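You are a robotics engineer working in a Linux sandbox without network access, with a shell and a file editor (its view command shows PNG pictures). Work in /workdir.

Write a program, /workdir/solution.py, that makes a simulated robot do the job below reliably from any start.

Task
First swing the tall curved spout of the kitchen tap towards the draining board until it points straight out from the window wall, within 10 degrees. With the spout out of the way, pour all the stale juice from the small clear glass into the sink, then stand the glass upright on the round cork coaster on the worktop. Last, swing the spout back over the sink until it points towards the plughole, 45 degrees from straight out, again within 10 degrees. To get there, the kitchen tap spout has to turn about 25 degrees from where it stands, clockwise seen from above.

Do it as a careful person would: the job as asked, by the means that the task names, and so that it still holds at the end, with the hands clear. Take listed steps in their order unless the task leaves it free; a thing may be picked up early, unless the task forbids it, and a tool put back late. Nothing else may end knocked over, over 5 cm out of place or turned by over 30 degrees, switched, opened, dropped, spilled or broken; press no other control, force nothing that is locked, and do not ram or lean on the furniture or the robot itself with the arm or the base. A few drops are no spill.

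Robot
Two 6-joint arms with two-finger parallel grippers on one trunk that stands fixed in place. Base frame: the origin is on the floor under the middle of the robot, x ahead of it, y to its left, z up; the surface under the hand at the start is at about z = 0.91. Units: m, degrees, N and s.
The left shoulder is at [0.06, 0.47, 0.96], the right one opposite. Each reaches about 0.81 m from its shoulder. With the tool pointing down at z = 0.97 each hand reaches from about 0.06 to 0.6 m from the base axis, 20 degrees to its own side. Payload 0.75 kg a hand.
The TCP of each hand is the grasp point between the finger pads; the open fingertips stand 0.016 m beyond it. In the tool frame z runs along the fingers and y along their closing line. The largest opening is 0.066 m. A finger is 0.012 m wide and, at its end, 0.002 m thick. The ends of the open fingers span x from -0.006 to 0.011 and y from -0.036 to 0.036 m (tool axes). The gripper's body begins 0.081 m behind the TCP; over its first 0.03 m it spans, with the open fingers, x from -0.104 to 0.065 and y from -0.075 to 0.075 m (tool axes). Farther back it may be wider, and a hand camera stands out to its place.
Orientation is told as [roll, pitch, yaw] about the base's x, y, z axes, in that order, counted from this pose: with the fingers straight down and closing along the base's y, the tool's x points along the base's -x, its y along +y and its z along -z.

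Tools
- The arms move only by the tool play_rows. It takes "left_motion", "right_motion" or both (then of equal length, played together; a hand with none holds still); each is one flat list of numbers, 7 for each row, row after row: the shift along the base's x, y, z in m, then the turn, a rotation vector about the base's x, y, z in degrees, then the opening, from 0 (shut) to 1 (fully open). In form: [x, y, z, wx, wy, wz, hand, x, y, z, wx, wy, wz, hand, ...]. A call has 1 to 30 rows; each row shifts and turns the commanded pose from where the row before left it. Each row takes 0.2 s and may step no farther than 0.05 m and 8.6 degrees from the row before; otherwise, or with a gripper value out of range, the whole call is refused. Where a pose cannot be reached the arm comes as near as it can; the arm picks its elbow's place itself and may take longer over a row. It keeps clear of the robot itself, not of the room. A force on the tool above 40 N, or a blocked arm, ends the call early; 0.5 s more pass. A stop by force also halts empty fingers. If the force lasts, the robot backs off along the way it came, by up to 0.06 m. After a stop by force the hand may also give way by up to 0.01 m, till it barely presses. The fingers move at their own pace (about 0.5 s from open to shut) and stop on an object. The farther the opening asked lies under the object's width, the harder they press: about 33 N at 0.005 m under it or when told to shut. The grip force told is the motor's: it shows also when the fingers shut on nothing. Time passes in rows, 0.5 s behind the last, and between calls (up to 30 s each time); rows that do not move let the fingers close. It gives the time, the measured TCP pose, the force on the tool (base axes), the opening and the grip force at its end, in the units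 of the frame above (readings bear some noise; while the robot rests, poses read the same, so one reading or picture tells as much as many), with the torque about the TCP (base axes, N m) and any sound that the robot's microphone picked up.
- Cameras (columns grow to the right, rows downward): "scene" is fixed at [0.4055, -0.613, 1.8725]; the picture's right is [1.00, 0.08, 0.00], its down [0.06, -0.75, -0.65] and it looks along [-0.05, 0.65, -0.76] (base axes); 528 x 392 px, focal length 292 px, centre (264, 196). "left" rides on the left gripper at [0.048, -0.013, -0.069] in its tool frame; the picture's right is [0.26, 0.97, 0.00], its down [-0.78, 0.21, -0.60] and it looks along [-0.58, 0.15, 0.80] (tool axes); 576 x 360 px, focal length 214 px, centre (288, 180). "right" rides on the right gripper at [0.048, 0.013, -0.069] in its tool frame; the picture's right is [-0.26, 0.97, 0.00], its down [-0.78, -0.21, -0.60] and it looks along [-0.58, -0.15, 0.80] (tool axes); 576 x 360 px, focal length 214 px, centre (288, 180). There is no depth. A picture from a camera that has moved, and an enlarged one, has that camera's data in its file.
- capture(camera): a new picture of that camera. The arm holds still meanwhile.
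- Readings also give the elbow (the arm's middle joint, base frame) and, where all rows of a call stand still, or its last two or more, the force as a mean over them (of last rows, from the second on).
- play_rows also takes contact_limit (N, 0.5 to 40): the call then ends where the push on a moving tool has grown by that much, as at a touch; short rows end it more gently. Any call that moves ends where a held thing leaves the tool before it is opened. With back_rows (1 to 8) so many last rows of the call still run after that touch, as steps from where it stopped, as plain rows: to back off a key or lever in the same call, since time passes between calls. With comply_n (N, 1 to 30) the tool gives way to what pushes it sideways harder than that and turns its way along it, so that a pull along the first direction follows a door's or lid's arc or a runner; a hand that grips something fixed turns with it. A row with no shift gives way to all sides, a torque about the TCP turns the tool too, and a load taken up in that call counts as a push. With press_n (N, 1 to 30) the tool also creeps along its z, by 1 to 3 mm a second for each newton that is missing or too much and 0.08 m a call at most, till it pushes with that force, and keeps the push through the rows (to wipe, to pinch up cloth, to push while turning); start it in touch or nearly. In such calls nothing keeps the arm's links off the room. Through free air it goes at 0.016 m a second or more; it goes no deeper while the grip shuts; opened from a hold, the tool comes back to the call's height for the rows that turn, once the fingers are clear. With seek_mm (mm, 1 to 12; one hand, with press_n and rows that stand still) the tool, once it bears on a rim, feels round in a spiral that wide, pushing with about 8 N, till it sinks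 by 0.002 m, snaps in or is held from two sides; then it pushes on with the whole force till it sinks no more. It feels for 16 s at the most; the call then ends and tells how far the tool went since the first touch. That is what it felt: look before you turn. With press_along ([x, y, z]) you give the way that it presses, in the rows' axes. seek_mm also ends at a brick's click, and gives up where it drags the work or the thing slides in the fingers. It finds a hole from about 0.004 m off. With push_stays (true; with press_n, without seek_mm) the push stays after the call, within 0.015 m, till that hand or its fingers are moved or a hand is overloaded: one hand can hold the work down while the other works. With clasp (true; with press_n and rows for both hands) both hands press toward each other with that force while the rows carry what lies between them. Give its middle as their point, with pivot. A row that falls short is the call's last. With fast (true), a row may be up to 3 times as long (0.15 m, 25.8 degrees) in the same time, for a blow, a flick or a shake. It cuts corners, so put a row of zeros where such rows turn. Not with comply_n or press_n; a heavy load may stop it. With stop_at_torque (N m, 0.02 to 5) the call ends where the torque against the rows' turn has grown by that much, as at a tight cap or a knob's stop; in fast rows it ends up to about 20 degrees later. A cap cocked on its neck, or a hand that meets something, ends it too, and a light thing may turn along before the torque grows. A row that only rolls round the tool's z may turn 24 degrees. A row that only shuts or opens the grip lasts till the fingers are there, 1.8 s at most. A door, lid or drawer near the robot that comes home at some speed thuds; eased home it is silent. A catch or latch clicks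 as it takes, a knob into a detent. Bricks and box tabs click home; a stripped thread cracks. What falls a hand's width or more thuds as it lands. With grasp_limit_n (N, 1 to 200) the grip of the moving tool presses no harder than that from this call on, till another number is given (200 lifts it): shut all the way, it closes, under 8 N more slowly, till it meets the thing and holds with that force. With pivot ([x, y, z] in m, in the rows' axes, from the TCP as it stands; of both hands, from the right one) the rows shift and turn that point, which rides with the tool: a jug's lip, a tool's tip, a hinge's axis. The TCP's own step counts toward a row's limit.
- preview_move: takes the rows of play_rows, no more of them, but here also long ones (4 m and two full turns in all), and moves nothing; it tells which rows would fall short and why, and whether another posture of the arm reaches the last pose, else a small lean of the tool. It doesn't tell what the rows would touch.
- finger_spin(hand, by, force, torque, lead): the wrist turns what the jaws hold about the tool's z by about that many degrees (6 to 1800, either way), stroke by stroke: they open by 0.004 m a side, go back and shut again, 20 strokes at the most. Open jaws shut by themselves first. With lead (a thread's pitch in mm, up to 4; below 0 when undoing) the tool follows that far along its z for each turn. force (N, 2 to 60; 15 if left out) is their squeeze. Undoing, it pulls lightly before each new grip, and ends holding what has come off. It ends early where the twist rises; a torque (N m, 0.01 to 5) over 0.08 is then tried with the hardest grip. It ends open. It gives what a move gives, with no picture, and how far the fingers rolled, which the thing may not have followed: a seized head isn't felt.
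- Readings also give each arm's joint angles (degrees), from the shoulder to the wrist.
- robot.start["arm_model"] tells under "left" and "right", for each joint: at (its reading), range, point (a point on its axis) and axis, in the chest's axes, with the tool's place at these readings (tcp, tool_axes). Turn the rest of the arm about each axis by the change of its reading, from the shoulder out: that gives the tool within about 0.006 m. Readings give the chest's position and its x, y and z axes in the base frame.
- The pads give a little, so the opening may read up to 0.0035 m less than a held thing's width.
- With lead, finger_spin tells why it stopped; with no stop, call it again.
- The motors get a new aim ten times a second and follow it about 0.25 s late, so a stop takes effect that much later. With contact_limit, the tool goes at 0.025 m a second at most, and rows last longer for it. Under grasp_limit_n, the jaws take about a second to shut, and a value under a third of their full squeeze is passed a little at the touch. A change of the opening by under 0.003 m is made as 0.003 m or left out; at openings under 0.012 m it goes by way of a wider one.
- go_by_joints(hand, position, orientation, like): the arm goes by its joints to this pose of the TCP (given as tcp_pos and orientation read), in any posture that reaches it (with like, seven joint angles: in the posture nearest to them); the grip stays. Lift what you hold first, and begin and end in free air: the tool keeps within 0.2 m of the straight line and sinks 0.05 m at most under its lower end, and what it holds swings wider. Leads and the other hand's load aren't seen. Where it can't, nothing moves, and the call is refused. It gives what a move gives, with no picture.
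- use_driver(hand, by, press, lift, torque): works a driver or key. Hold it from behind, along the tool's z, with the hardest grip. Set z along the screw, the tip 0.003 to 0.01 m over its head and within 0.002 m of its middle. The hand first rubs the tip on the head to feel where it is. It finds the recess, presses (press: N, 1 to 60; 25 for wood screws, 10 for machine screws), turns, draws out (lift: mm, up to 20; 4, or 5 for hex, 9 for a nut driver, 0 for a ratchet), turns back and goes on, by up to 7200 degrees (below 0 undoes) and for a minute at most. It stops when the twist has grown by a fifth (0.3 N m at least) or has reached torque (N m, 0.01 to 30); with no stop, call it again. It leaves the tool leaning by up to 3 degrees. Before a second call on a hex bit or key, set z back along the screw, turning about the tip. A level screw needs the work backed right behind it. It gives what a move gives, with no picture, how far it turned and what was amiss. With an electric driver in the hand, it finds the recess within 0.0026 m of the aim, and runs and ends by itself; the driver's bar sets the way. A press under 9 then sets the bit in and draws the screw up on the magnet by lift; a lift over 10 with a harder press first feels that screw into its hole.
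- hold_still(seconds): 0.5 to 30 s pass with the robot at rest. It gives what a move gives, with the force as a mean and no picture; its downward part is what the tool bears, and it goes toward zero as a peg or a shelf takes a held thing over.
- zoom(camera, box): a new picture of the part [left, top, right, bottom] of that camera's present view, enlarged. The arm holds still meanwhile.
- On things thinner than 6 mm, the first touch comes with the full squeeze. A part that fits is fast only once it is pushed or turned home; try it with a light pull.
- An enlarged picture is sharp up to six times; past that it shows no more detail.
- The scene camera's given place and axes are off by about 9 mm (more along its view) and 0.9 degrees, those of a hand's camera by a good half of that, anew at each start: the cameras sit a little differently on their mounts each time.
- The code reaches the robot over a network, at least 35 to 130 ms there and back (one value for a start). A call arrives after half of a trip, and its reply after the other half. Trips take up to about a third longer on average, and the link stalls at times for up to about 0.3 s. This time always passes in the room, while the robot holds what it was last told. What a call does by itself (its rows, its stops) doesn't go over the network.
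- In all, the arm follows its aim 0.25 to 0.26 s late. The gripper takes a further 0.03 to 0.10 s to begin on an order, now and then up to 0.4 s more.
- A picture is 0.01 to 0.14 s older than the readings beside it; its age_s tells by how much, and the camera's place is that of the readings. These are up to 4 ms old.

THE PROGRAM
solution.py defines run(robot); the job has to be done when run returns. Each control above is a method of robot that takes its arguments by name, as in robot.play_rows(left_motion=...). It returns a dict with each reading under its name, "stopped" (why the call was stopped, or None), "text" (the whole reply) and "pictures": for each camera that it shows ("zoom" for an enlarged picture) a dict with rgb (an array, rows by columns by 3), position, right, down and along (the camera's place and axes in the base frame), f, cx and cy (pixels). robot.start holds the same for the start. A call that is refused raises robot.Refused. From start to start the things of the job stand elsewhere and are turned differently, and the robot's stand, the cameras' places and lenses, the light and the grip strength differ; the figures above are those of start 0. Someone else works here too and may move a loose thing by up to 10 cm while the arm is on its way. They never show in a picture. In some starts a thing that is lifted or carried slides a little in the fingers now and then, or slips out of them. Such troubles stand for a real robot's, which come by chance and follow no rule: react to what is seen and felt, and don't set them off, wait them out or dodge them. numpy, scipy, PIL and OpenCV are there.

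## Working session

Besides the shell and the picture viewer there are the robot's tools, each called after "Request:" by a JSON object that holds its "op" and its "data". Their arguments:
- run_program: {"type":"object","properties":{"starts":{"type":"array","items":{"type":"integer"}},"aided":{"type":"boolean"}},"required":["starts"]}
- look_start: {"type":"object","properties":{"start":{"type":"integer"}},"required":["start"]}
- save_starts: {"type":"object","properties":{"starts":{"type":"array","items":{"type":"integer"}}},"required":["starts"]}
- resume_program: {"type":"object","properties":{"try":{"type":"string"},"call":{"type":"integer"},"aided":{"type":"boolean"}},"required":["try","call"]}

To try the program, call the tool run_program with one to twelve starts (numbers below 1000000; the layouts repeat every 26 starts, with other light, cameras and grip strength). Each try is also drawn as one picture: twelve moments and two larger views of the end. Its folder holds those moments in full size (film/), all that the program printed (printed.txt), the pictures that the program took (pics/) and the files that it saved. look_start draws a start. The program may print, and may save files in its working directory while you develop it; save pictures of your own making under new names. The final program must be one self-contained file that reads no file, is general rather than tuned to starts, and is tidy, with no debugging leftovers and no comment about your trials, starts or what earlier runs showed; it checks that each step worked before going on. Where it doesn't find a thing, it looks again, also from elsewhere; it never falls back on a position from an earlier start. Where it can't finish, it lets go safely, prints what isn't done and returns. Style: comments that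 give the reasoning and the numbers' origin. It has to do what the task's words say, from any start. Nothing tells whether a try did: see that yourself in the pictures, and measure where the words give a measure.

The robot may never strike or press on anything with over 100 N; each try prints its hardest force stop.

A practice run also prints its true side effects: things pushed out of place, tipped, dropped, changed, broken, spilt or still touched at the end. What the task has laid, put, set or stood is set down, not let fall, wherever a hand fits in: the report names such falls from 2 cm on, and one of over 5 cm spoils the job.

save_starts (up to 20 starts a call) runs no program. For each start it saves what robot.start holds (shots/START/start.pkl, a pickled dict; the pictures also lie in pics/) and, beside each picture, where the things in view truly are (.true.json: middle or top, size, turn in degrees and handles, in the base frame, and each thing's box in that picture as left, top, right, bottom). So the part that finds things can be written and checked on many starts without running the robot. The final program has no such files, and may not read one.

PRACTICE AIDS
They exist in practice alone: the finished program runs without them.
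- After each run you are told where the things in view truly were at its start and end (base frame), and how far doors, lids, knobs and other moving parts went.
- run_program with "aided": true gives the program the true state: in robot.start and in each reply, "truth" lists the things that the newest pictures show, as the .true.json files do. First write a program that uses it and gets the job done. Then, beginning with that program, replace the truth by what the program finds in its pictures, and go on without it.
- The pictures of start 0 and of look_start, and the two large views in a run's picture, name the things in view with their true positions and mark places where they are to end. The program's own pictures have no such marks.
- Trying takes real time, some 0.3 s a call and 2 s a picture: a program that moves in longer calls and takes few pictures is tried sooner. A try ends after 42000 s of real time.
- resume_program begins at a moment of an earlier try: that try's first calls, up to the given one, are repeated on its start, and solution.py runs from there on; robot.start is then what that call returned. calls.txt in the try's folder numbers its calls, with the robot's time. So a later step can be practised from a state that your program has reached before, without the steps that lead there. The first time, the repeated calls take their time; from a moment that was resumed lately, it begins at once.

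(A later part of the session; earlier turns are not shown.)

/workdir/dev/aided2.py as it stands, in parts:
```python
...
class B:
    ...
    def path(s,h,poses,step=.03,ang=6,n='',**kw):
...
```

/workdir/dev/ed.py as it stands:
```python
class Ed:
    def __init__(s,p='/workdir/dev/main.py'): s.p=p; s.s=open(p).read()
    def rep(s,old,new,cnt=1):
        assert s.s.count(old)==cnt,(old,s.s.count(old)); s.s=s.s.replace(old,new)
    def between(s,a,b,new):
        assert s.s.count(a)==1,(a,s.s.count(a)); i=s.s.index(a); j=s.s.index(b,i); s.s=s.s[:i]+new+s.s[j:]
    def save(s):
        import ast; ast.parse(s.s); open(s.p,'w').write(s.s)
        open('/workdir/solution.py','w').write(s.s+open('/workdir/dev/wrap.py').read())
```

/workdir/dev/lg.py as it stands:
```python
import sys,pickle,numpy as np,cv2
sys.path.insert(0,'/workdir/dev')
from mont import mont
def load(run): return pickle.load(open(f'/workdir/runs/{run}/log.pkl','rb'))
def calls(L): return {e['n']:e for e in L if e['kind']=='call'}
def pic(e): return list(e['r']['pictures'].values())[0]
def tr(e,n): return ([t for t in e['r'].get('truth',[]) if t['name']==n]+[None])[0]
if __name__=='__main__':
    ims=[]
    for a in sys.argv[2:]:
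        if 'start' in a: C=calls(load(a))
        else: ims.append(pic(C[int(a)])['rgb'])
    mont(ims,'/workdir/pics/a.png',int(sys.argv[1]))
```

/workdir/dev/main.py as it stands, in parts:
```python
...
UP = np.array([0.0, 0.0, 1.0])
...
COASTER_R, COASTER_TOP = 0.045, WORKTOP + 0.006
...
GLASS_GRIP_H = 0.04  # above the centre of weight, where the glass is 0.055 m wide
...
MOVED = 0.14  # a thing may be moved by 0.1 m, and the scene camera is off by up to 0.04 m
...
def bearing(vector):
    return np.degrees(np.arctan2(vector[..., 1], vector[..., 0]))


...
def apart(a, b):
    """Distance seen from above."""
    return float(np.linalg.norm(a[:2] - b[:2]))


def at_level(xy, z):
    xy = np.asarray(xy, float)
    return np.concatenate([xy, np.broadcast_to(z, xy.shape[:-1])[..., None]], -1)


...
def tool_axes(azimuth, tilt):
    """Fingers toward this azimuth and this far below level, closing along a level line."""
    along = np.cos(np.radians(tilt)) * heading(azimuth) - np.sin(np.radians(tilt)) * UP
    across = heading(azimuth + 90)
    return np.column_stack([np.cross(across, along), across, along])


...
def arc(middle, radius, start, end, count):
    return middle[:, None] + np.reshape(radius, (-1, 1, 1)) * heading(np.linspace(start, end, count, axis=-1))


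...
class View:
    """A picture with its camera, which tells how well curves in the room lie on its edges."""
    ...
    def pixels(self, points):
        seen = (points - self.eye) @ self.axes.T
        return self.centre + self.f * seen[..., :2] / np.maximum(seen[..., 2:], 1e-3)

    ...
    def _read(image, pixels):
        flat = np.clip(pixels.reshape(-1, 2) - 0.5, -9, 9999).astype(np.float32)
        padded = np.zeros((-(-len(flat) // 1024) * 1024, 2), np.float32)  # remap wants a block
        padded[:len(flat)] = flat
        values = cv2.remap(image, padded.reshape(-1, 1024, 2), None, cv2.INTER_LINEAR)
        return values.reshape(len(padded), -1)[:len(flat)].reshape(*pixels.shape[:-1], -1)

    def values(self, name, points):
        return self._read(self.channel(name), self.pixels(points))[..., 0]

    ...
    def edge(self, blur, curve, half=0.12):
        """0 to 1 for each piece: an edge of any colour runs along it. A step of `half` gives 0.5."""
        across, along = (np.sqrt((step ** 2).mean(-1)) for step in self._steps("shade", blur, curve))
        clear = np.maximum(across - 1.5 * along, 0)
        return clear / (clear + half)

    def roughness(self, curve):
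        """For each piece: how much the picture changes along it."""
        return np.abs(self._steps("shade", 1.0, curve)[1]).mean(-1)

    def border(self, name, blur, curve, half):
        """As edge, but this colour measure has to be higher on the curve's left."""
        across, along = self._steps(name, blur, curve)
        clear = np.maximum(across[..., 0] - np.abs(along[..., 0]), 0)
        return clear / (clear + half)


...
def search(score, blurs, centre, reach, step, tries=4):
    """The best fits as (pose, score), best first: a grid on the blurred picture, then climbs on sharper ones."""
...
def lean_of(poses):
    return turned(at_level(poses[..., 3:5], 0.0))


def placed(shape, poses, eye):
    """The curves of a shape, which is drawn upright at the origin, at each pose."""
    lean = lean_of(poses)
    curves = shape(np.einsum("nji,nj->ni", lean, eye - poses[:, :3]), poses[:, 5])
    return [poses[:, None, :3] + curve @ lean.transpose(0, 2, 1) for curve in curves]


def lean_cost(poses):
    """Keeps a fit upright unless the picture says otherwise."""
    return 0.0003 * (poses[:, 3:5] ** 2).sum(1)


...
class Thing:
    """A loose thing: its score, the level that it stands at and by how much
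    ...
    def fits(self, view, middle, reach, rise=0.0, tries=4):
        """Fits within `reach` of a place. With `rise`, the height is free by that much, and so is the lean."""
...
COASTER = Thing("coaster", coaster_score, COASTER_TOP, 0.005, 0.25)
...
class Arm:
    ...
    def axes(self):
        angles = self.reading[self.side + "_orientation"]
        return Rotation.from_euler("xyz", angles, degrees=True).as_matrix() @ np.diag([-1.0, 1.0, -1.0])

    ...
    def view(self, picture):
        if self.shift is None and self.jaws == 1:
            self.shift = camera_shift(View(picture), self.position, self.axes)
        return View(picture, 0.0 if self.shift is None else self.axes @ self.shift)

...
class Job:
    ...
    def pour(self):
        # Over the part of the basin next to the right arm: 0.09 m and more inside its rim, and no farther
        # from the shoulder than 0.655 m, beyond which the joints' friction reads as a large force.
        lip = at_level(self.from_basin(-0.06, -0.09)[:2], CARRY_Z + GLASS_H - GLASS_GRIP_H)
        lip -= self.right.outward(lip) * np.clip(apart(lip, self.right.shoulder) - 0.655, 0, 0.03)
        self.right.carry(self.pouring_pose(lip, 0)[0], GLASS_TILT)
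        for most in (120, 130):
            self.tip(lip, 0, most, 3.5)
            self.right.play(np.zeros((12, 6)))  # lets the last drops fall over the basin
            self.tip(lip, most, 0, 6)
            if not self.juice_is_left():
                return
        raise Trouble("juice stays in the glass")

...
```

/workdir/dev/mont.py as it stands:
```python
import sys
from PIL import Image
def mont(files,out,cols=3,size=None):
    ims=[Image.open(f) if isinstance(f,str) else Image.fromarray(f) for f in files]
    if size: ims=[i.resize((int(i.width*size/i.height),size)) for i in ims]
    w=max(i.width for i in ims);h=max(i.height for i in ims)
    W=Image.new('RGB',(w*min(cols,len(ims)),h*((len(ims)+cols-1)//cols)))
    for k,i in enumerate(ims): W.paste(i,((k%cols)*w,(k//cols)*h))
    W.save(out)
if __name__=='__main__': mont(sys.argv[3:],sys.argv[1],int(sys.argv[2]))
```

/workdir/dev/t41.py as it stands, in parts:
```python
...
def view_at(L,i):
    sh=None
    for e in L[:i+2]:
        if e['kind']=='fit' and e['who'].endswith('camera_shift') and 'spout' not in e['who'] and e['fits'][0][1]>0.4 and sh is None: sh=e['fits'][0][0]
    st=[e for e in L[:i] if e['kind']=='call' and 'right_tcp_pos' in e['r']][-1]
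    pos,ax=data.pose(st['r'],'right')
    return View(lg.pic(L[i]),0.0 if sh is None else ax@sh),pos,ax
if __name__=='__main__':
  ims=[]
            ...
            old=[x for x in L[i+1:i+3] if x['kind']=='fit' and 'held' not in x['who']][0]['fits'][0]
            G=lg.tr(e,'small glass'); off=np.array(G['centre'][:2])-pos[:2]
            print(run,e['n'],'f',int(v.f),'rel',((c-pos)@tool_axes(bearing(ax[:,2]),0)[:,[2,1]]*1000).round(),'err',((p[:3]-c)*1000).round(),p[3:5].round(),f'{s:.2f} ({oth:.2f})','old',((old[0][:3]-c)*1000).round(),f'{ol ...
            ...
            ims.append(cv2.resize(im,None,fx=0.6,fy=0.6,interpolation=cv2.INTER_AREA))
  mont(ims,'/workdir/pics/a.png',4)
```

```bash
cd /workdir && sh(){ sed 's/swing_spout\///; s/ q\[.*\] / /' | cut -c1-150; }; echo 20; awk '/glass_is_on/{p=1} p' runs/012_start20/log.txt | grep -E 'spout' | sh; echo 22; grep -E 'spout' runs/012_start22/log.txt | head -32 | tail -12 | sh
```

```text
20
71 zoom scene see_spout/enlarged S0.3
     fit see_spout/find_tap [0.8031, 0.3405, 1.2155, 0.3011] 0.37 (0.00) 0.3s
72 t106.6 range_spout l n13 d[166, -86, 54] at[461, 387, 1221] F[0, 0, 6] o65.8 g0  
73 capture left range_spout/look S0.3
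     fit range_spout/sight_spout [0.5911, 0.3399, 1.213, 2.6, 0.0, 0.0] 0.40 (0.00) 0.2s
74 t108.2 range_spout l n4 d[0, -92, -1] at[462, 294, 1215] F[-6, 9, -5] o65.8 g0  
75 capture left range_spout/look S0.3
     fit range_spout/sight_spout [0.5911, 0.3476, 1.217, 1.2, 0.0, 0.0] 0.45 (0.00) 0.2s
76 t109.7 grip_spout l n3 d[48, 48, 5] at[509, 340, 1219] F[-10, 4, -6] o65.8 g0  
77 capture left grip_spout/look S0.3
     fit grip_spout/sight_spout [0.5797, 0.3398, 1.2157, 2.6, 0.0, 0.0] 0.42 (0.00) 0.2s
78 t111.9 grip_spout l n7 d[76, -1, 1] at[585, 340, 1218] F[-13, 3, -6] o65.8 g0  
79 t114.5 grip_spout/grip l n3 d[0, 0, 0] at[586, 339, 1219] F[-12, 3, 0] o15.1 g17  
80 t119.9 turn_spout l n24 d[62, -148, 0] at[652, 201, 1220] F[-16, 16, -2] o13.4 g26  
81 t120.8 turn_spout l n2 d[3, -3, 0] at[656, 197, 1219] F[-17, 17, -2] o13.4 g26  
82 t123.2 leave_spout/grip l n3 d[0, 0, 0] at[656, 198, 1220] F[9, -6, 6] o65.8 g0  
83 t125.2 leave_spout l n7 d[-120, 0, 0] at[539, 182, 1207] F[14, -11, 5] o65.8 g0  
84 t128.4 leave_spout/park l n13 d[-238, 288, -48] at[298, 475, 1175] F[7, -1, 3] o65.8 g0  
85 zoom scene see_spout/enlarged S44.5
     fit see_spout/find_tap [0.8031, 0.3405, 1.2155, 51.3] 0.29 (0.00) 0.3s
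86 t131.9 range_spout l n13 d[242, -255, 45] at[534, 223, 1215] F[-10, 8, -6] o65.8 g0  
87 capture left range_spout/look S44.5
     fit range_spout/sight_spout [0.6706, 0.1906, 1.2099, 1.6, 0.0, 0.0] 0.55 (0.00) 0.2s
88 t133.5 range_spout l n4 d[7, -93, 5] at[543, 128, 1221] F[-10, 14, -9] o65.8 g0  
89 capture left range_spout/look S44.5
     fit range_spout/sight_spout [0.6706, 0.2135, 1.2156, 1.2, 0.0, 0.0] 0.49 (0.26) 0.2s
90 t135.1 grip_spout l n3 d[29, 61, -1] at[577, 181, 1206] F[14, -16, 6] o65.8 g0  
91 t135.9 grip_spout l n1 d[-5, 8, 14] at[572, 190, 1220] F[13, -14, 5] o65.8 g0  
92 capture left grip_spout/look S44.5
     fit grip_spout/sight_spout [0.6418, 0.1959, 1.214, 0.9, 0.0, 0.0] 0.43 (0.00) 0.2s
93 t138.1 grip_spout l n7 d[80, 6, 0] at[645, 202, 1232] F[-17, 12, -8] o65.8 g0  
94 t139.1 grip_spout l n2 d[7, -6, -12] at[653, 198, 1220] F[-16, 12, -7] o65.8 g0  
95 t140.7 grip_spout/grip l n3 d[0, 0, 0] at[653, 197, 1222] F[-2, 0, 4] o13.9 g26  
96 t142.0 turn_spout l n4 d[-18, 16, 0] at[640, 213, 1221] F[17, -11, 13] o13.7 g26  
97 t143.0 turn_spout l n2 d[-3, 3, 0] at[638, 216, 1221] F[17, -11, 13] o13.7 g26  
98 t145.0 leave_spout/grip l n3 d[0, 0, 0] at[638, 216, 1221] F[0, 1, 0] o66.0 g0  
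99 t147.0 leave_spout l n7 d[-120, 0, 0] at[520, 212, 1212] F[12, -10, 5] o66.0 g0  
100 t150.1 leave_spout/park l n13 d[-219, 258, -54] at[295, 474, 1172] F[2, -1, -2] o66.0 g0  
101 zoom scene see_spout/enlarged S37.5
     fit see_spout/find_tap [0.8031, 0.3405, 1.2155, 42.8] 0.39 (0.00) 0.3s
22
18 t24.9 leave_spout l n7 d[-120, 2, 0] at[454, 351, 1221] F[11, -4, 6] o66.0 g0  
19 t28.1 leave_spout/park l n13 d[-153, 119, -64] at[293, 472, 1164] F[-9, -1, -11] o66.0 g0  
20 zoom scene see_spout/enlarged S-0.8
     fit see_spout/find_tap [0.7953, 0.3442, 1.2026, -4.0] 0.35 (0.00) 0.3s
76 zoom scene see_spout/enlarged S-0.8
     fit see_spout/find_tap [0.7953, 0.3442, 1.2026, -4.0] 0.35 (0.00) 0.3s
77 t112.8 range_spout l n13 d[161, -66, 56] at[454, 409, 1224] F[1, 0, 6] o66.0 g0  
78 capture left range_spout/look S-0.8
     fit range_spout/sight_spout [0.5839, 0.3442, 1.2156, 2.9, 0.0, 0.0] 0.52 (0.00) 0.2s
79 t114.6 range_spout l n4 d[-1, -93, -4] at[453, 314, 1212] F[-6, 6, -8] o66.0 g0  
80 capture left range_spout/look S-0.8
     fit range_spout/sight_spout [0.5839, 0.3519, 1.2263, 1.125, 0.0, 0.0] 0.51 (0.00) 0.2s
```

```bash
cd /workdir && cat > dev/t45.py <<'E'
import sys,glob,os; sys.path.insert(0,'/workdir/dev')
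from main import *
import lg
from t41 import view_at
np.set_printoptions(suppress=True,precision=2,linewidth=200)
for run in sorted(glob.glob('runs/0[01][0-9]_*')):
    if not os.path.exists(run+'/log.pkl') or run[5:8] in ('010','011','007'): continue
    L=lg.load(run[5:]); out={}
    for i,e in enumerate(L):
        if e['kind']!='call' or e['name'] not in('capture','zoom'): continue
        cam=e['kw']['camera']
        if cam=='left' or 'spout' in e['who'] or 'survey' in e['who'] or 'close_in' in e['who']: continue
        if not(i+1<len(L) and L[i+1]['kind']=='fit'): continue
        t=lg.tr(e,'coaster'); p,s=L[i+1]['fits'][0]
        if t is None or len(p)!=6 or apart(p,np.array(t['centre']))>0.045 or cam in out: continue
        v=View(lg.pic(e)) if cam=='scene' else view_at(L,i)[0]
        a,b=[placed(lambda eye,_:[arc(np.zeros_like(eye),COASTER_R*k,0,360,41)],p[None],v.eye)[0] for k in (0.6,1.4)]
        r,g,bl=np.median(v._read(v.rgb,v.pixels(a))[0],0)
        out[cam]=f"{cam} in {np.median(v.values('cork',a)):.2f} out {np.median(v.values('cork',b)):.2f} warm {(r-bl)/(r+15):.2f} j {np.median(v.values('juice',a)):.2f} s {s:.2f}"
    print(run[5:],' | '.join(out.values()))
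E
python dev/t45.py
```

```text
Traceback (most recent call last):
  File "/workdir/dev/t45.py", line 10, in <module>
    if e['kind']!='call' or e['name'] not in('capture','zoom'): continue
       ~^^^^^^^^
TypeError: tuple indices must be integers or slices, not str
```

```bash
cd /workdir && sed -i "s/('010','011','007')/('010','011','007','001','002','003','004','005','006')/" dev/t45.py && python dev/t45.py; python - <<'E'
import sys,pickle,glob,json; sys.path.insert(0,'/workdir/dev')
from main import *
H=[]
for s in range(40):
    st=pickle.load(open(f'/workdir/shots/{s}/start.pkl','rb'));v=View(st['pictures']['scene'])
    T={t['name']:t for f in glob.glob(f'/workdir/shots/{s}/pics/*.true.json') for t in (lambda j:j if isinstance(j,list) else j['things'])(json.load(open(f)))}
    p,sc=COASTER.fits(v,at_level(T['coaster']['centre'][:2],COASTER_TOP),0.05)[0]
    a,b=[placed(lambda eye,_:[arc(np.zeros_like(eye),COASTER_R*k,0,360,41)],p[None],v.eye)[0] for k in (0.6,1.4)]
    H.append((np.median(v.values('cork',a)),np.median(v.values('cork',b)),sc))
H=np.array(H); print(np.sort(H[:,0]).round(2)); print(np.sort(H[:,0]-H[:,1]).round(2)); print(np.sort(H[:,2]).round(2))
E
```

```text
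008_start0 scene in 0.51 out 0.45 warm 0.50 j 0.51 s 0.41 | right in 0.50 out 0.44 warm 0.50 j 0.51 s 0.44
008_start1 scene in 0.48 out 0.34 warm 0.43 j 0.45 s 0.57 | right in 0.40 out 0.27 warm 0.41 j 0.47 s 0.35
008_start2 scene in 0.50 out 0.37 warm 0.46 j 0.47 s 0.60 | right in 0.47 out 0.25 warm 0.49 j 0.50 s 0.60
008_start5 scene in 0.52 out 0.41 warm 0.46 j 0.47 s 0.48 | right in 0.47 out 0.38 warm 0.50 j 0.52 s 0.53
009_start15 scene in 0.51 out 0.42 warm 0.48 j 0.49 s 0.52 | right in 0.47 out 0.35 warm 0.47 j 0.49 s 0.40
009_start2 scene in 0.50 out 0.37 warm 0.46 j 0.47 s 0.60 | right in 0.47 out 0.25 warm 0.49 j 0.50 s 0.55
009_start21 scene in 0.47 out 0.38 warm 0.48 j 0.49 s 0.34 | right in 0.45 out 0.25 warm 0.50 j 0.51 s 0.62
009_start25 right in 0.48 out 0.37 warm 0.50 j 0.51 s 0.57
009_start5 scene in 0.52 out 0.41 warm 0.46 j 0.47 s 0.48 | right in 0.47 out 0.36 warm 0.50 j 0.52 s 0.51
009_start9 scene in 0.49 out 0.38 warm 0.46 j 0.47 s 0.58 | right in 0.48 out 0.30 warm 0.44 j 0.45 s 0.50
012_start12 scene in 0.49 out 0.41 warm 0.43 j 0.45 s 0.47 | right in 0.49 out 0.25 warm 0.42 j 0.45 s 0.40
012_start13 scene in 0.50 out 0.38 warm 0.45 j 0.46 s 0.55 | right in 0.51 out 0.25 warm 0.37 j 0.45 s 0.42
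012_start14 scene in 0.49 out 0.40 warm 0.48 j 0.49 s 0.48 | right in 0.50 out 0.25 warm 0.49 j 0.50 s 0.57
012_start17 scene in 0.52 out 0.44 warm 0.49 j 0.50 s 0.51 | right in 0.50 out 0.38 warm 0.50 j 0.51 s 0.50
012_start18 scene in 0.46 out 0.39 warm 0.50 j 0.52 s 0.46 | right in 0.41 out 0.27 warm 0.53 j 0.53 s 0.13
012_start19 scene in 0.46 out 0.34 warm 0.51 j 0.52 s 0.50 | right in 0.42 out 0.25 warm 0.40 j 0.51 s 0.38
012_start20 scene in 0.46 out 0.41 warm 0.54 j 0.55 s 0.45 | right in 0.46 out 0.39 warm 0.53 j 0.54 s 0.29
012_start22 scene in 0.50 out 0.43 warm 0.48 j 0.50 s 0.60 | right in 0.49 out 0.41 warm 0.48 j 0.50 s 0.62
012_start23 scene in 0.50 out 0.42 warm 0.47 j 0.48 s 0.52 | right in 0.50 out 0.37 warm 0.46 j 0.48 s 0.57
012_start24 scene in 0.45 out 0.34 warm 0.49 j 0.50 s 0.62 | right in 0.40 out 0.25 warm 0.43 j 0.45 s 0.34
012_start5 scene in 0.52 out 0.41 warm 0.46 j 0.47 s 0.48 | right in 0.45 out 0.34 warm 0.50 j 0.53 s 0.40
012_start9 scene in 0.49 out 0.38 warm 0.46 j 0.47 s 0.58 | right in 0.46 out 0.33 warm 0.43 j 0.47 s 0.52
[0.38 0.45 0.46 0.46 0.46 0.46 0.47 0.47 0.48 0.48 0.49 0.49 0.49 0.49
 0.49 0.49 0.5  0.5  0.5  0.5  0.5  0.5  0.5  0.5  0.51 0.51 0.51 0.51
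 0.51 0.51 0.51 0.51 0.51 0.51 0.52 0.52 0.52 0.53 0.54 0.59]
[0.06 0.06 0.07 0.08 0.08 0.08 0.08 0.08 0.08 0.08 0.08 0.09 0.09 0.09
 0.09 0.09 0.09 0.09 0.1  0.1  0.1  0.1  0.1  0.11 0.11 0.11 0.11 0.12
 0.12 0.12 0.12 0.12 0.12 0.12 0.12 0.13 0.13 0.13 0.13 0.14]
[0.22 0.25 0.39 0.4  0.4  0.41 0.43 0.44 0.46 0.47 0.49 0.49 0.49 0.49
 0.49 0.49 0.5  0.5  0.5  0.51 0.51 0.52 0.52 0.53 0.54 0.55 0.56 0.56
 0.57 0.57 0.57 0.57 0.58 0.58 0.6  0.62 0.62 0.62 0.62 0.62]
```

```bash
cd /workdir && cat > dev/t46.py <<'E'
import sys,glob,os,pickle,json; sys.path.insert(0,'/workdir/dev')
from main import *
import lg
from t41 import view_at
np.set_printoptions(suppress=True,precision=2,linewidth=200)
cases=[]
for s in range(0,40):
    st=pickle.load(open(f'/workdir/shots/{s}/start.pkl','rb'));v=View(st['pictures']['scene'])
    T={t['name']:t for f in glob.glob(f'/workdir/shots/{s}/pics/*.true.json') for t in (lambda j:j if isinstance(j,list) else j['things'])(json.load(open(f)))}
    cases.append(('scene',s,v,at_level(T['coaster']['centre'][:2],COASTER_TOP)))
for run in sorted(glob.glob('runs/012_*')):
    L=lg.load(run[5:]); k=0
    for i,e in enumerate(L):
        if e['kind']=='call' and e['name']=='capture' and e['who'].startswith('stand_on_coaster/look') and lg.tr(e,'coaster') and k<2:
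            k+=1; cases.append(('hand',run[9:]+':'+str(e['n']),view_at(L,i)[0],at_level(lg.tr(e,'coaster')['centre'][:2],COASTER_TOP)))
def variant(lo,rough):
    def sc(view,poses,blur):
        ring, inner = placed(coaster_shape, poses, view.eye)
        hue, warm = view.values("cork", inner[:, 1:]), view.values("warm", inner[:, 1:])
        cork = (hue > lo) & (hue < 0.72) & (warm > 0.25) & (view.values("juice", inner[:, 1:]) < 0.75)
        if rough: cork=cork*rough/(rough+view.roughness(inner))*1.2
        return (cork * (2 * view.border("cork", blur, ring, 0.04) + view.edge(blur, ring))).mean(1) / 3 - lean_cost(poses)
    T=Thing('c',sc,COASTER_TOP,0.005,.25); R={'scene':[],'hand':[]}
    for kind,name,v,c in cases:
        if kind=='scene': f=T.fits(v,at_level((.48,-.32),COASTER_TOP),(.25,.45),tries=6)
        else: f=T.fits(v,c,MOVED,0.015,tries=5)
        lim=0.045 if kind=='scene' else 0.022
        tr=max([s for p,s in f if apart(p,c)<lim]+[0]); fa=max([s for p,s in f if apart(p,c)>0.06]+[0])
        if kind=='hand': fa=max(fa,*[s for p,s in T.fits(v,c+(0.13,-0.1,0),0.07,0.015,tries=2) if apart(p,c)>0.06],0)
        R[kind].append((tr,fa,name))
    for k,r in R.items(): print(lo,rough,k,'true',[(round(a,2),n) for a,b,n in sorted(r,key=lambda x:x[0])[:5]],'false',[(round(b,2),n) for a,b,n in sorted(r,key=lambda x:-x[1])[:4]])
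for a in eval(sys.argv[1]): variant(*a)
E
(python dev/t46.py "[(0.42,0),(0.33,0)]" > /tmp/a.txt &  python dev/t46.py "[(0.36,0),(0.33,0.15)]" > /tmp/b.txt; wait); cat /tmp/a.txt /tmp/b.txt
```

```text
0.42 0 scene true [(0, 22), (0.17, 25), (0.25, 21), (0.4, 0), (0.4, 7)] false [(0.35, 19), (0.33, 32), (0.3, 25), (0.29, 36)]
0.42 0 hand true [(0, 'start18:53'), (0.12, 'start18:49'), (0.29, 'start20:51'), (0.33, 'start5:51'), (0.34, 'start24:79')] false [(0.15, 'start18:53'), (0.1, 'start22:56'), (0.1, 'start20:51'), (0.09, 'start23:50')]
0.33 0 scene true [(0, 22), (0, 25), (0.26, 21), (0.4, 0), (0.4, 7)] false [(0.37, 12), (0.36, 28), (0.33, 17), (0.33, 32)]
0.33 0 hand true [(0.3, 'start20:51'), (0.36, 'start24:79'), (0.39, 'start20:53'), (0.4, 'start12:50'), (0.4, 'start23:50')] false [(0.32, 'start20:51'), (0.32, 'start20:53'), (0.28, 'start12:50'), (0.27, 'start19:48')]bash:  5019 Killed                     python dev/t46.py "[(0.36,0),(0.33,0.15)]" > /tmp/b.txt
```

```bash
cd /workdir && python - <<'E'
s=open('dev/t46.py').read()
a=s.index('def variant'); b=s.index("    T=Thing(")
s=s[:a]+'''def shape(eye,_): return [arc(np.zeros_like(eye), COASTER_R * share, 0, 360, 41) for share in (1, 0.8, 1.2)]
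def variant(lo,rough):
    def sc(view,poses,blur):
        ring, inner, outer = placed(shape, poses, view.eye)
        hue, warm = view.values("cork", inner[:, 1:]), view.values("warm", inner[:, 1:])
        cork = (hue > lo) & (hue < 0.72) & (warm > 0.25) & (view.values("juice", inner[:, 1:]) < 0.75)
        if rough==1: cork=cork*np.clip((hue-view.values("cork", outer[:, 1:]))/0.04,0,1)
        if rough==2: cork=cork*(np.abs(hue-np.median(hue,1)[:,None])<0.03)
        if rough==3: cork=cork*(np.abs(hue-np.median(hue,1)[:,None])<0.04)*np.clip(0.3+(hue-view.values("cork", outer[:, 1:]))/0.05,0,1)
        return (cork * (2 * view.border("cork", blur, ring, 0.04) + view.edge(blur, ring))).mean(1) / 3 - lean_cost(poses)
'''+s[b:]
s=s.replace("        R[kind].append((tr,fa,name))","        R[kind].append((tr,fa,name)); v._maps.clear()")
open('dev/t46.py','w').write(s)
E
(python dev/t46.py "[(0.36,0),(0.35,1)]" > /tmp/a.txt &  python dev/t46.py "[(0.35,2),(0.35,3)]" > /tmp/b.txt; wait); cat /tmp/a.txt /tmp/b.txt
```

```text
0.36 0 scene true [(0, 21), (0, 22), (0, 25), (0.4, 0), (0.4, 7)] false [(0.34, 12), (0.34, 32), (0.32, 5), (0.31, 7)]
0.36 0 hand true [(0.29, 'start20:51'), (0.36, 'start24:79'), (0.38, 'start23:50'), (0.38, 'start20:53'), (0.4, 'start12:50')] false [(0.3, 'start20:53'), (0.29, 'start20:51'), (0.26, 'start22:56'), (0.24, 'start19:48')]
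0.35 1 scene true [(0, 21), (0, 22), (0, 25), (0.38, 0), (0.38, 7)] false [(0.35, 28), (0.34, 12), (0.32, 32), (0.32, 5)]
0.35 1 hand true [(0.25, 'start20:51'), (0.35, 'start20:53'), (0.36, 'start24:79'), (0.37, 'start19:48'), (0.38, 'start23:50')] false [(0.27, 'start20:53'), (0.26, 'start19:48'), (0.24, 'start20:51'), (0.23, 'start12:50')]
0.35 2 scene true [(0, 22), (0, 25), (0.25, 21), (0.39, 7), (0.4, 0)] false [(0.33, 32), (0.31, 7), (0.3, 2), (0.3, 9)]
0.35 2 hand true [(0.25, 'start24:79'), (0.29, 'start20:51'), (0.36, 'start23:50'), (0.37, 'start5:51'), (0.37, 'start13:57')] false [(0.31, 'start20:53'), (0.31, 'start20:51'), (0.26, 'start24:79'), (0.25, 'start24:81')]
0.35 3 scene true [(0, 22), (0, 25), (0.25, 21), (0.39, 7), (0.39, 0)] false [(0.33, 32), (0.3, 7), (0.29, 9), (0.29, 26)]
0.35 3 hand true [(0.27, 'start20:51'), (0.34, 'start24:79'), (0.35, 'start20:53'), (0.36, 'start23:50'), (0.38, 'start19:48')] false [(0.28, 'start20:53'), (0.26, 'start20:51'), (0.25, 'start19:48'), (0.23, 'start12:50')]
```

```bash
cd /workdir && cat > dev/t47.py <<'E'
exec(open('dev/t46.py').read().split('def shape')[0])
from mont import mont
import main
def sc(view,poses,blur):
    ring, inner = placed(coaster_shape, poses, view.eye)
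    hue, warm = view.values("cork", inner[:, 1:]), view.values("warm", inner[:, 1:])
    cork = (hue > .36) & (hue < 0.72) & (warm > 0.25) & (view.values("juice", inner[:, 1:]) < 0.75)
    return (cork * (2 * view.border("cork", blur, ring, 0.04) + view.edge(blur, ring))).mean(1) / 3 - lean_cost(poses)
T=Thing('c',sc,COASTER_TOP,0.005,.25); ims=[]
for kind,name,v,c in cases:
    if name not in (21,22,25,12,32,'start20:51','start20:53','start22:56','start19:48'): continue
    f=T.fits(v,at_level((.48,-.32),COASTER_TOP),(.25,.45),tries=6) if kind=='scene' else T.fits(v,c,MOVED,0.015,tries=5)+T.fits(v,c+(0.13,-0.1,0),0.07,0.015,tries=2)
    im=v.rgb.astype(np.uint8)
    for p,s in f:
        if s<0.24: continue
        U=v.pixels(placed(coaster_shape,p[None],v.eye)[0][0])
        for u in U[::2]: cv2.circle(im,tuple(int(round(x)) for x in u),1,(0,0,255),-1)
        cv2.putText(im,f'{s:.2f}',tuple(int(x) for x in U.max(0)),0,0.4,(0,255,0))
    cv2.circle(im,tuple(int(x) for x in v.pixels(c)),2,(255,0,0),-1)
    ims.append(im)
mont(ims,'pics/a.png',3)
E
python dev/t47.py
```

```text
(no output)
```

View /workdir/pics/a.png

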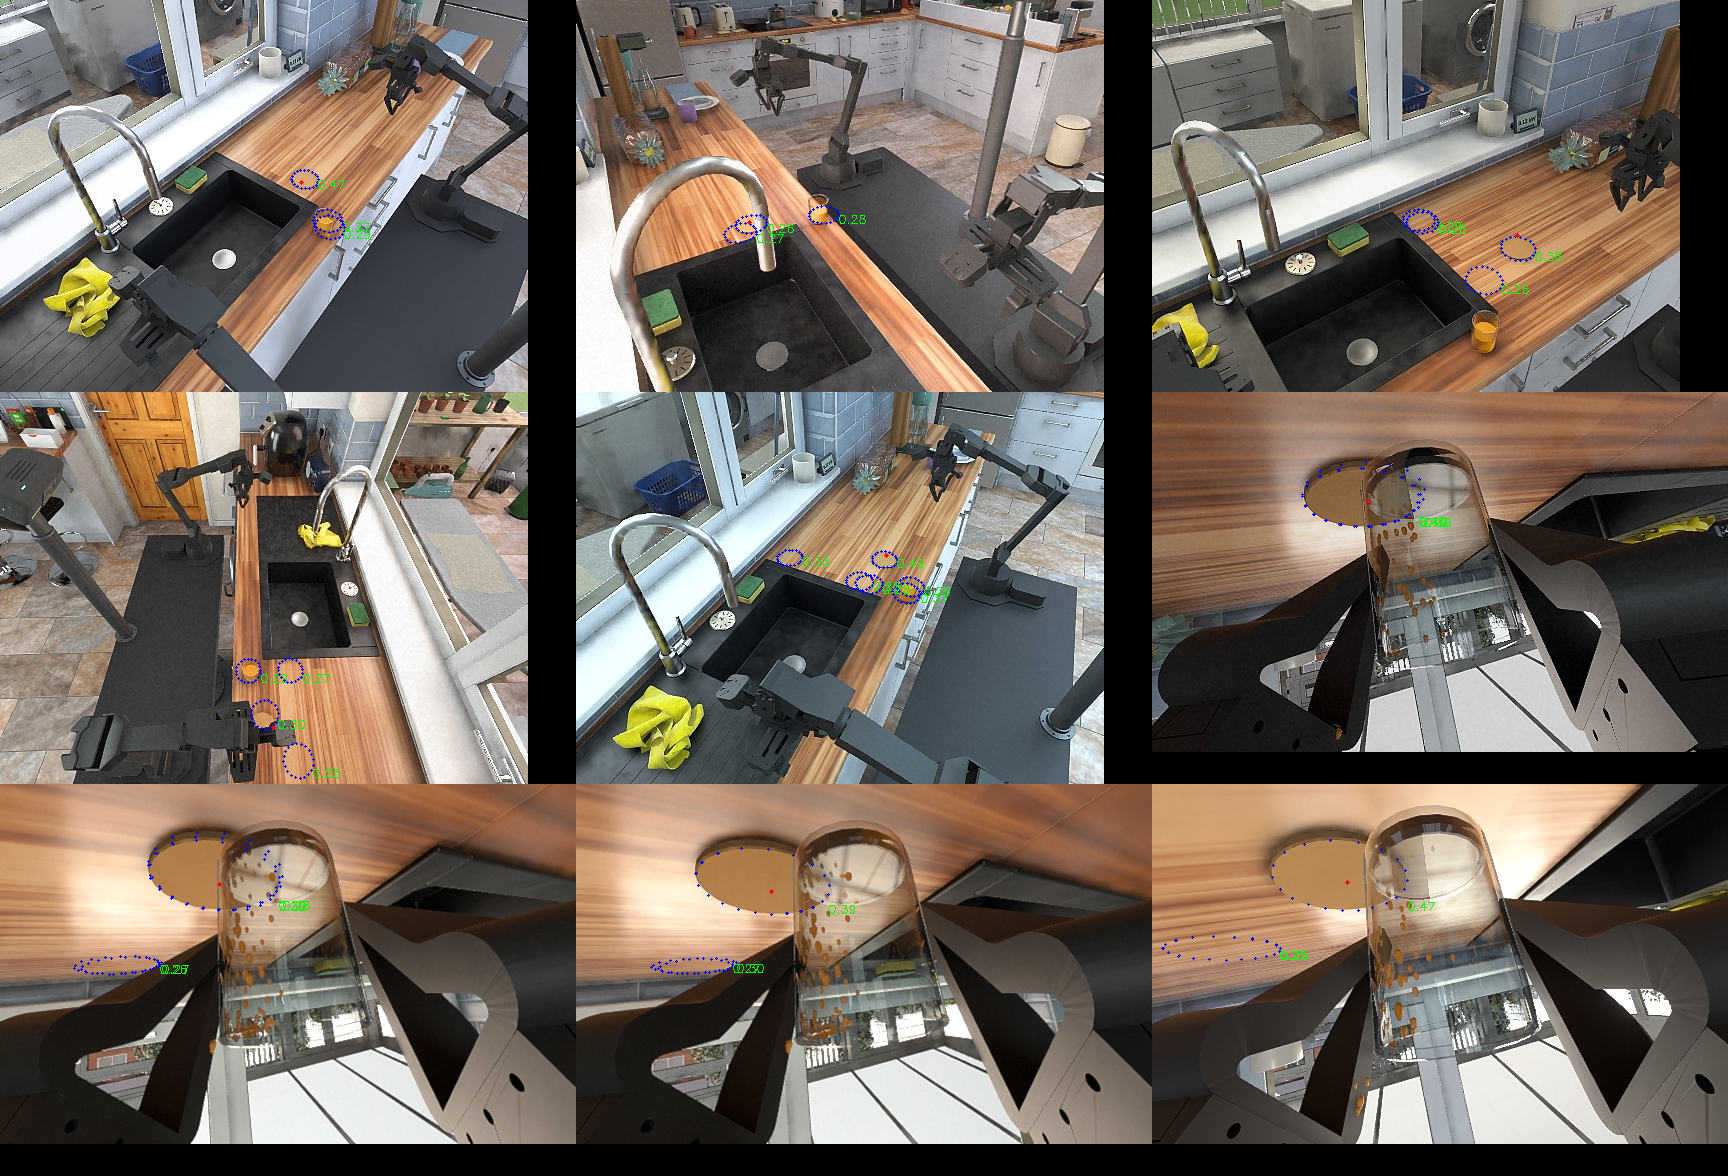

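```bash
cd /workdir && python - <<'E'
import sys; sys.path.insert(0,'dev')
from ed import Ed
e=Ed()
e.rep("(hue > 0.42)","(hue > 0.35)")
e.save()
E
cat > dev/t48.py <<'E'
import sys,glob; sys.path.insert(0,'/workdir/dev')
from main import *
import lg
from t41 import view_at
F=[];Tr=[]
for run in sorted(glob.glob('runs/009_*')+glob.glob('runs/012_*')):
    L=lg.load(run[5:])
    for i,e in enumerate(L):
        if e['kind']=='call' and e['name']=='zoom' and 'locate' in e['who']:
            cam=e['kw']['camera']; v=View(lg.pic(e)) if cam=='scene' else view_at(L,i)[0]
            g=at_level(L[i+1]['fits'][0][0][:2],COASTER_TOP); t=lg.tr(e,'coaster')
            p,s=COASTER.fits(v,g,0.02,0.01)[0]
            (Tr if t and apart(p,np.array(t['centre']))<0.06 else F).append((round(s,2),run[9:],e['n'],cam))
print('true',sorted(Tr)[:6],len(Tr)); print('false',sorted(F)[::-1][:8],len(F))
E
python dev/t48.py
cat > dev/t49.py <<'E'
import sys,glob; sys.path.insert(0,'/workdir/dev')
from main import *
import lg
from t41 import view_at
from mont import mont
def held(view,position,axes,W,full=False):
    across=axes[:,1]; ahead=np.cross(across,UP)
    def pose_of(slides):
        grip = position + slides[:, :1] * ahead + slides[:, 1:2] * UP
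        poses = np.column_stack([grip, slides[:, 2:] * across[:2], np.full(len(slides), 0.04)])
        poses[:, :3] -= GLASS_GRIP_H * lean_of(poses)[..., 2]
        return poses
    def score(slides,blur):
        poses=pose_of(slides)
        floor,rim,right,left=placed(empty_shape,poses,view.eye)
        s=W[0]*view.border('pale',blur,floor,0.06).mean(1)+W[1]*view.edge(blur,floor,0.06).mean(1)+W[2]*view.edge(blur,rim,0.06).mean(1)+W[3]*(view.edge(blur,right,0.06).mean(1)+view.edge(blur,left,0.06).mean(1))/2
        return s/sum(W[:4])-W[4]*((slides/(0.03,0.03,30))**2).sum(1)
    f=search(score,(4,2,1.2),(-0.009,-0.009,0),(0.027,0.027,40),(0.003,0.003,5),6)
    return f,pose_of(f[0][0][None])[0]
if __name__=='__main__':
  Ws=eval(sys.argv[1]); R=[[] for _ in Ws]
  for run in sorted(glob.glob('runs/009_*')+glob.glob('runs/012_*')):
    L=lg.load(run[5:]); k=0
    for i,e in enumerate(L):
        if e['kind']=='call' and e['name']=='capture' and e['kw']['camera']=='right' and ('juice_is' in e['who'] or 'stand_on' in e['who']) and 'locate' not in e['who'] and k<3:
            k+=1; v,pos,ax=view_at(L,i); G=lg.tr(e,'small glass')
            for W,r in zip(Ws,R):
                f,p=held(v,pos,ax,W); c=p[:3]+0.0375*lean_of(p)[:,2]; d=(c-G['centre'])@tool_axes(bearing(ax[:,2]),0)[:,[2,0]]*(1000,-1000)
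                r.append((run[6:]+':'+str(e['n'])+('j' if 'juice' in e['who'] else ''),*d.round(),round(abs(f[0][0][2])-G['tilt']),round(f[0][1],2)))
  for W,r in zip(Ws,R):
    a=np.array([x[1:] for x in r]); print(W,len(a),'mean',a.mean(0).round(2),'sd',a.std(0).round(2),'min',a[:,3].min())
    print('   ',[tuple(map(lambda y:y if isinstance(y,str) else float(y),x)) for x in r if max(abs(x[1]),abs(x[2]))>11 or abs(x[3])>10 or ('13:' in x[0])])
E
(python dev/t49.py "[(2,0,1,1,0.01),(1,0,2,1,0.01)]" > /tmp/a.txt &  python dev/t49.py "[(0,1,2,1,0.01),(1,1,2,2,0.02)]" > /tmp/b.txt; wait); cat /tmp/a.txt /tmp/b.txt
```

```text
true [(0.18, 'start25', 4, 'scene'), (0.33, 'start21', 4, 'scene'), (0.55, 'start15', 3, 'scene'), (0.55, 'start20', 3, 'scene'), (0.57, 'start9', 3, 'scene'), (0.57, 'start9', 3, 'scene')] 24
false [(0.23, 'start13', 28, 'right'), (0.2, 'start9', 142, 'right'), (0.2, 'start25', 5, 'scene'), (0.2, 'start17', 20, 'scene'), (0.19, 'start25', 25, 'scene'), (0.17, 'start13', 26, 'scene'), (0.17, 'start13', 23, 'right'), (0.17, 'start13', 20, 'scene')] 67
(2, 0, 1, 1, 0.01) 51 mean [ 4.8  -3.59  4.98  0.41] sd [11.89 11.12 14.7   0.05] min 0.27
    [('09_start15:47', 12.0, -34.0, 43.0, 0.42), ('09_start2:46', -12.0, 8.0, 5.0, 0.39), ('09_start5:44', 9.0, -30.0, 38.0, 0.38), ('12_start12:46j', 13.0, -6.0, 7.0, 0.33), ('12_start13:53j', 22.0, 19.0, -23.0, 0.27), ('12_start13:57', 45.0, -6.0, -24.0, 0.28), ('12_start13:60', 54.0, -5.0, -24.0, 0.28), ('12_start14:54', 12.0, -33.0, 42.0, 0.41), ('12_start19:48', 28.0, -42.0, 49.0, 0.43), ('12_start20:53', 13.0, -7.0, 11.0, 0.39), ('12_start22:54', 10.0, 6.0, 15.0, 0.39), ('12_start24:79', 13.0, -31.0, 45.0, 0.4), ('12_start9:50', 24.0, -2.0, 0.0, 0.39)]
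(1, 0, 2, 1, 0.01) 51 mean [12.47 -9.    2.31  0.45] sd [14.37 13.37 11.24  0.04] min 0.37
    [('09_start15:44j', 26.0, -48.0, 38.0, 0.4), ('09_start2:46', 14.0, -13.0, 0.0, 0.47), ('09_start21:47', 27.0, -9.0, 5.0, 0.49), ('09_start25:48j', 8.0, -15.0, 14.0, 0.41), ('09_start25:51', 23.0, -35.0, -7.0, 0.48), ('09_start25:54', 19.0, -32.0, -6.0, 0.45), ('09_start9:48', 13.0, -16.0, 22.0, 0.43), ('09_start9:51', 23.0, -15.0, 23.0, 0.41), ('12_start13:53j', 55.0, -1.0, -28.0, 0.4), ('12_start13:57', 46.0, -5.0, -24.0, 0.44), ('12_start13:60', 55.0, -5.0, -24.0, 0.45), ('12_start14:52', 19.0, -25.0, 2.0, 0.44), ('12_start17:47', 27.0, -11.0, -2.0, 0.54), ('12_start19:48', 15.0, -24.0, 4.0, 0.46), ('12_start20:51', 12.0, -7.0, 12.0, 0.39), ('12_start20:53', 12.0, 17.0, 14.0, 0.42), ('12_start22:49j', 9.0, -35.0, 33.0, 0.42), ('12_start22:54', 17.0, -26.0, 4.0, 0.52), ('12_start22:56', 13.0, 7.0, 12.0, 0.45), ('12_start23:48', 16.0, -24.0, 2.0, 0.45), ('12_start23:50', 15.0, -13.0, 2.0, 0.47), ('12_start24:79', 27.0, -28.0, 1.0, 0.53), ('12_start24:81', 29.0, -28.0, 1.0, 0.55), ('12_start5:44j', 15.0, -11.0, -5.0, 0.46), ('12_start5:49', 25.0, -24.0, 3.0, 0.47), ('12_start5:51', 23.0, -24.0, 2.0, 0.47), ('12_start9:50', 25.0, -4.0, -4.0, 0.44), ('12_start9:52', 23.0, 11.0, -3.0, 0.49)]
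(0, 1, 2, 1, 0.01) 51 mean [ 8.84 -6.61 -0.1   0.51] sd [14.01 10.75  7.91  0.05] min 0.41
    [('09_start2:49', 9.0, 15.0, 28.0, 0.46), ('09_start5:44', 18.0, -14.0, 7.0, 0.46), ('09_start5:47', 17.0, -23.0, 4.0, 0.51), ('12_start13:53j', 53.0, -1.0, -28.0, 0.44), ('12_start13:57', 46.0, -5.0, -24.0, 0.45), ('12_start13:60', 55.0, -5.0, -24.0, 0.45), ('12_start14:52', 17.0, -23.0, 5.0, 0.49), ('12_start17:47', 27.0, -11.0, -2.0, 0.55), ('12_start19:48', 18.0, -24.0, 4.0, 0.48), ('12_start20:51', 9.0, -14.0, 3.0, 0.46), ('12_start20:53', 16.0, -16.0, 3.0, 0.49), ('12_start22:54', 18.0, -26.0, 3.0, 0.57), ('12_start22:56', 19.0, -30.0, 3.0, 0.5), ('12_start23:48', 16.0, -24.0, 2.0, 0.51), ('12_start23:50', 15.0, -13.0, 2.0, 0.51), ('12_start24:79', 27.0, -28.0, 1.0, 0.56), ('12_start24:81', 29.0, -28.0, 1.0, 0.57), ('12_start5:49', 18.0, -24.0, 3.0, 0.43), ('12_start5:51', 20.0, -24.0, 3.0, 0.46)]
(1, 1, 2, 2, 0.02) 51 mean [ 4.04 -2.57  1.14  0.48] sd [11.76  8.66 10.43  0.05] min 0.33
    [('09_start2:49', 18.0, -11.0, 0.0, 0.48), ('12_start13:53j', 41.0, 2.0, -25.0, 0.38), ('12_start13:57', 40.0, -3.0, -20.0, 0.34), ('12_start13:60', 55.0, -5.0, -24.0, 0.33), ('12_start14:52', 12.0, -34.0, 42.0, 0.45), ('12_start20:53', 13.0, -7.0, 11.0, 0.4), ('12_start22:54', 17.0, -26.0, 4.0, 0.48), ('12_start22:56', 16.0, -38.0, 41.0, 0.44), ('12_start23:50', 11.0, -13.0, 2.0, 0.44)]
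```

```bash
cd /workdir; cat runs/010_start9/printed.txt | cut -c1-300; head -c 1500 runs/010_start9/solution.py; tail -5 runs/010_start9/calls.txt | cut -c1-200
```

```text
"""Pour a glass of juice into the sink, with the tap's spout swung aside meanwhile.

The left hand swings the spout; the right hand carries the glass. A thing is
found by laying its outline over a picture and moving that until it lies on the
picture's edges. The scene camera tells roughly where things are. As the hands
lie some degrees and millimetres off their readings, each hand makes its last
approach in steps, by its own camera. Units: m, degrees, N; base frame.
"""
import itertools

import cv2
import numpy as np
from scipy.spatial.transform import Rotation

UP = np.array([0.0, 0.0, 1.0])
WORKTOP = 0.91  # from the robot's description

# Shapes of the things, measured in pictures of them. Their places are searched for.
DECK = WORKTOP + 0.007  # top of the sink unit
BASIN = np.array([0.30, 0.43])  # the basin's opening: front to back, and across
DECK_FRONT, DECK_BACK, DECK_END = -0.195, 0.255, -0.262  # the unit's edges, from the basin's middle
RISER_FROM_BASIN = (0.212, 0.247)  # where the tap is mounted on the unit
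TAP_REACH = 0.212  # from the riser to the spout's hanging end
RISER_FOOT_Z, BEND_Z, TIP_Z = 1.01, 1.293, 1.18
PIPE_R, HEAD_R = 0.011, 0.012
COASTER_R, COASTER_TOP = 0.045, WORKTOP + 0.006
GLASS_H, RIM_R, FOOT_R = 0.075, 0.0295, 0.025
FLOOR_H, FLOOR_R, TAPER = 0.007, 0.0242, 0.06  # the inside of the glass
# A finger's outline near its tip as the hand camera sees it (tool axes, jaws open).
FINGER = np.array([[-0.0111, 0.036, -0.014], [0, 0.033, 0.016], [0.009677 93.7 s capture
78 93.8 s zoom
79 94.5 s play_rows
80 94.6 s capture
81 94.6 s zoom
```

```bash
cd /workdir && sed -n 82,87p runs/009_start9/calls.txt && cat > solution.py <<'E'
def run(robot):
    print(robot.start['stopped'], robot.start['right_tcp_pos'], robot.start['right_opening'])
    for cam in ('right','scene'):
        r = robot.capture(camera=cam)
        print([(t['centre'], t['tilt'], t['foot_top_z']) for t in r.get('truth', []) if t['name'] == 'small glass'])
E
```

```text
82 112.2 s play_rows
83 113.2 s play_rows
84 115.4 s play_rows
85 117.0 s play_rows
86 118.5 s play_rows
87 119.7 s play_rows
```

Request:
{"op": "resume_program", "data": {"try": "009_start9", "call": 84, "aided": true}}

```text
start 9: the program ran to its end; ended at 115 s after 2 calls; force stops 0; side effects: small glass is still touched; picture: runs/013_start9/film.png
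truly, at the start (base frame, m): kitchen tap spout middle [0.696, 0.309, 1.279], turned to 25.0 degrees (shut 0.0, open 60.0); small glass middle [0.312, -0.188, 0.948], turned 24.0 degrees; kitchen sink top [0.56, 0.098, 0.748], turned -90.0 degrees; coaster middle [0.411, -0.315, 0.913], turned 97.0 degrees; cutlery top drawer middle [0.476, -0.458, 0.779], slid to 0.0 (shut 0.0, open 0.42); dish cloth middle [0.667, 0.489, 0.932], its own corners [[0.576, 0.519, 0.918], [0.657, 0.452, 0.918], [0.791, 0.464, 0.918], [0.705, 0.522, 0.957]], 28% lying open
truly, at the end (base frame, m): kitchen tap spout middle [0.688, 0.339, 1.279], turned to 4.4 degrees (shut 0.0, open 60.0); small glass middle [0.285, -0.296, 0.996], turned 17.0 degrees; kitchen sink top [0.56, 0.098, 0.748], turned -90.0 degrees; coaster middle [0.412, -0.314, 0.913], turned 97.0 degrees; dish cloth middle [0.667, 0.489, 0.932], its own corners [[0.576, 0.519, 0.918], [0.657, 0.452, 0.918], [0.791, 0.464, 0.918], [0.705, 0.522, 0.957]], 28% lying open
truly, parts that move: kitchen tap spout turns from 0 (shut) to 60 (open) degrees: 25 at the start, 4.4 to 25 on the way, 4.4 at the end; cutlery top drawer slides from 0 (shut) to 420 (open) mm: 0 at the start, 0 to 0 on the way, 0 at the end
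None [0.2881, -0.2954, 0.9978] 0.0508
[([0.285, -0.296, 0.996], 4, [0.956, 1.036])]
[([0.285, -0.296, 0.996], 4, [0.956, 1.036])]
```

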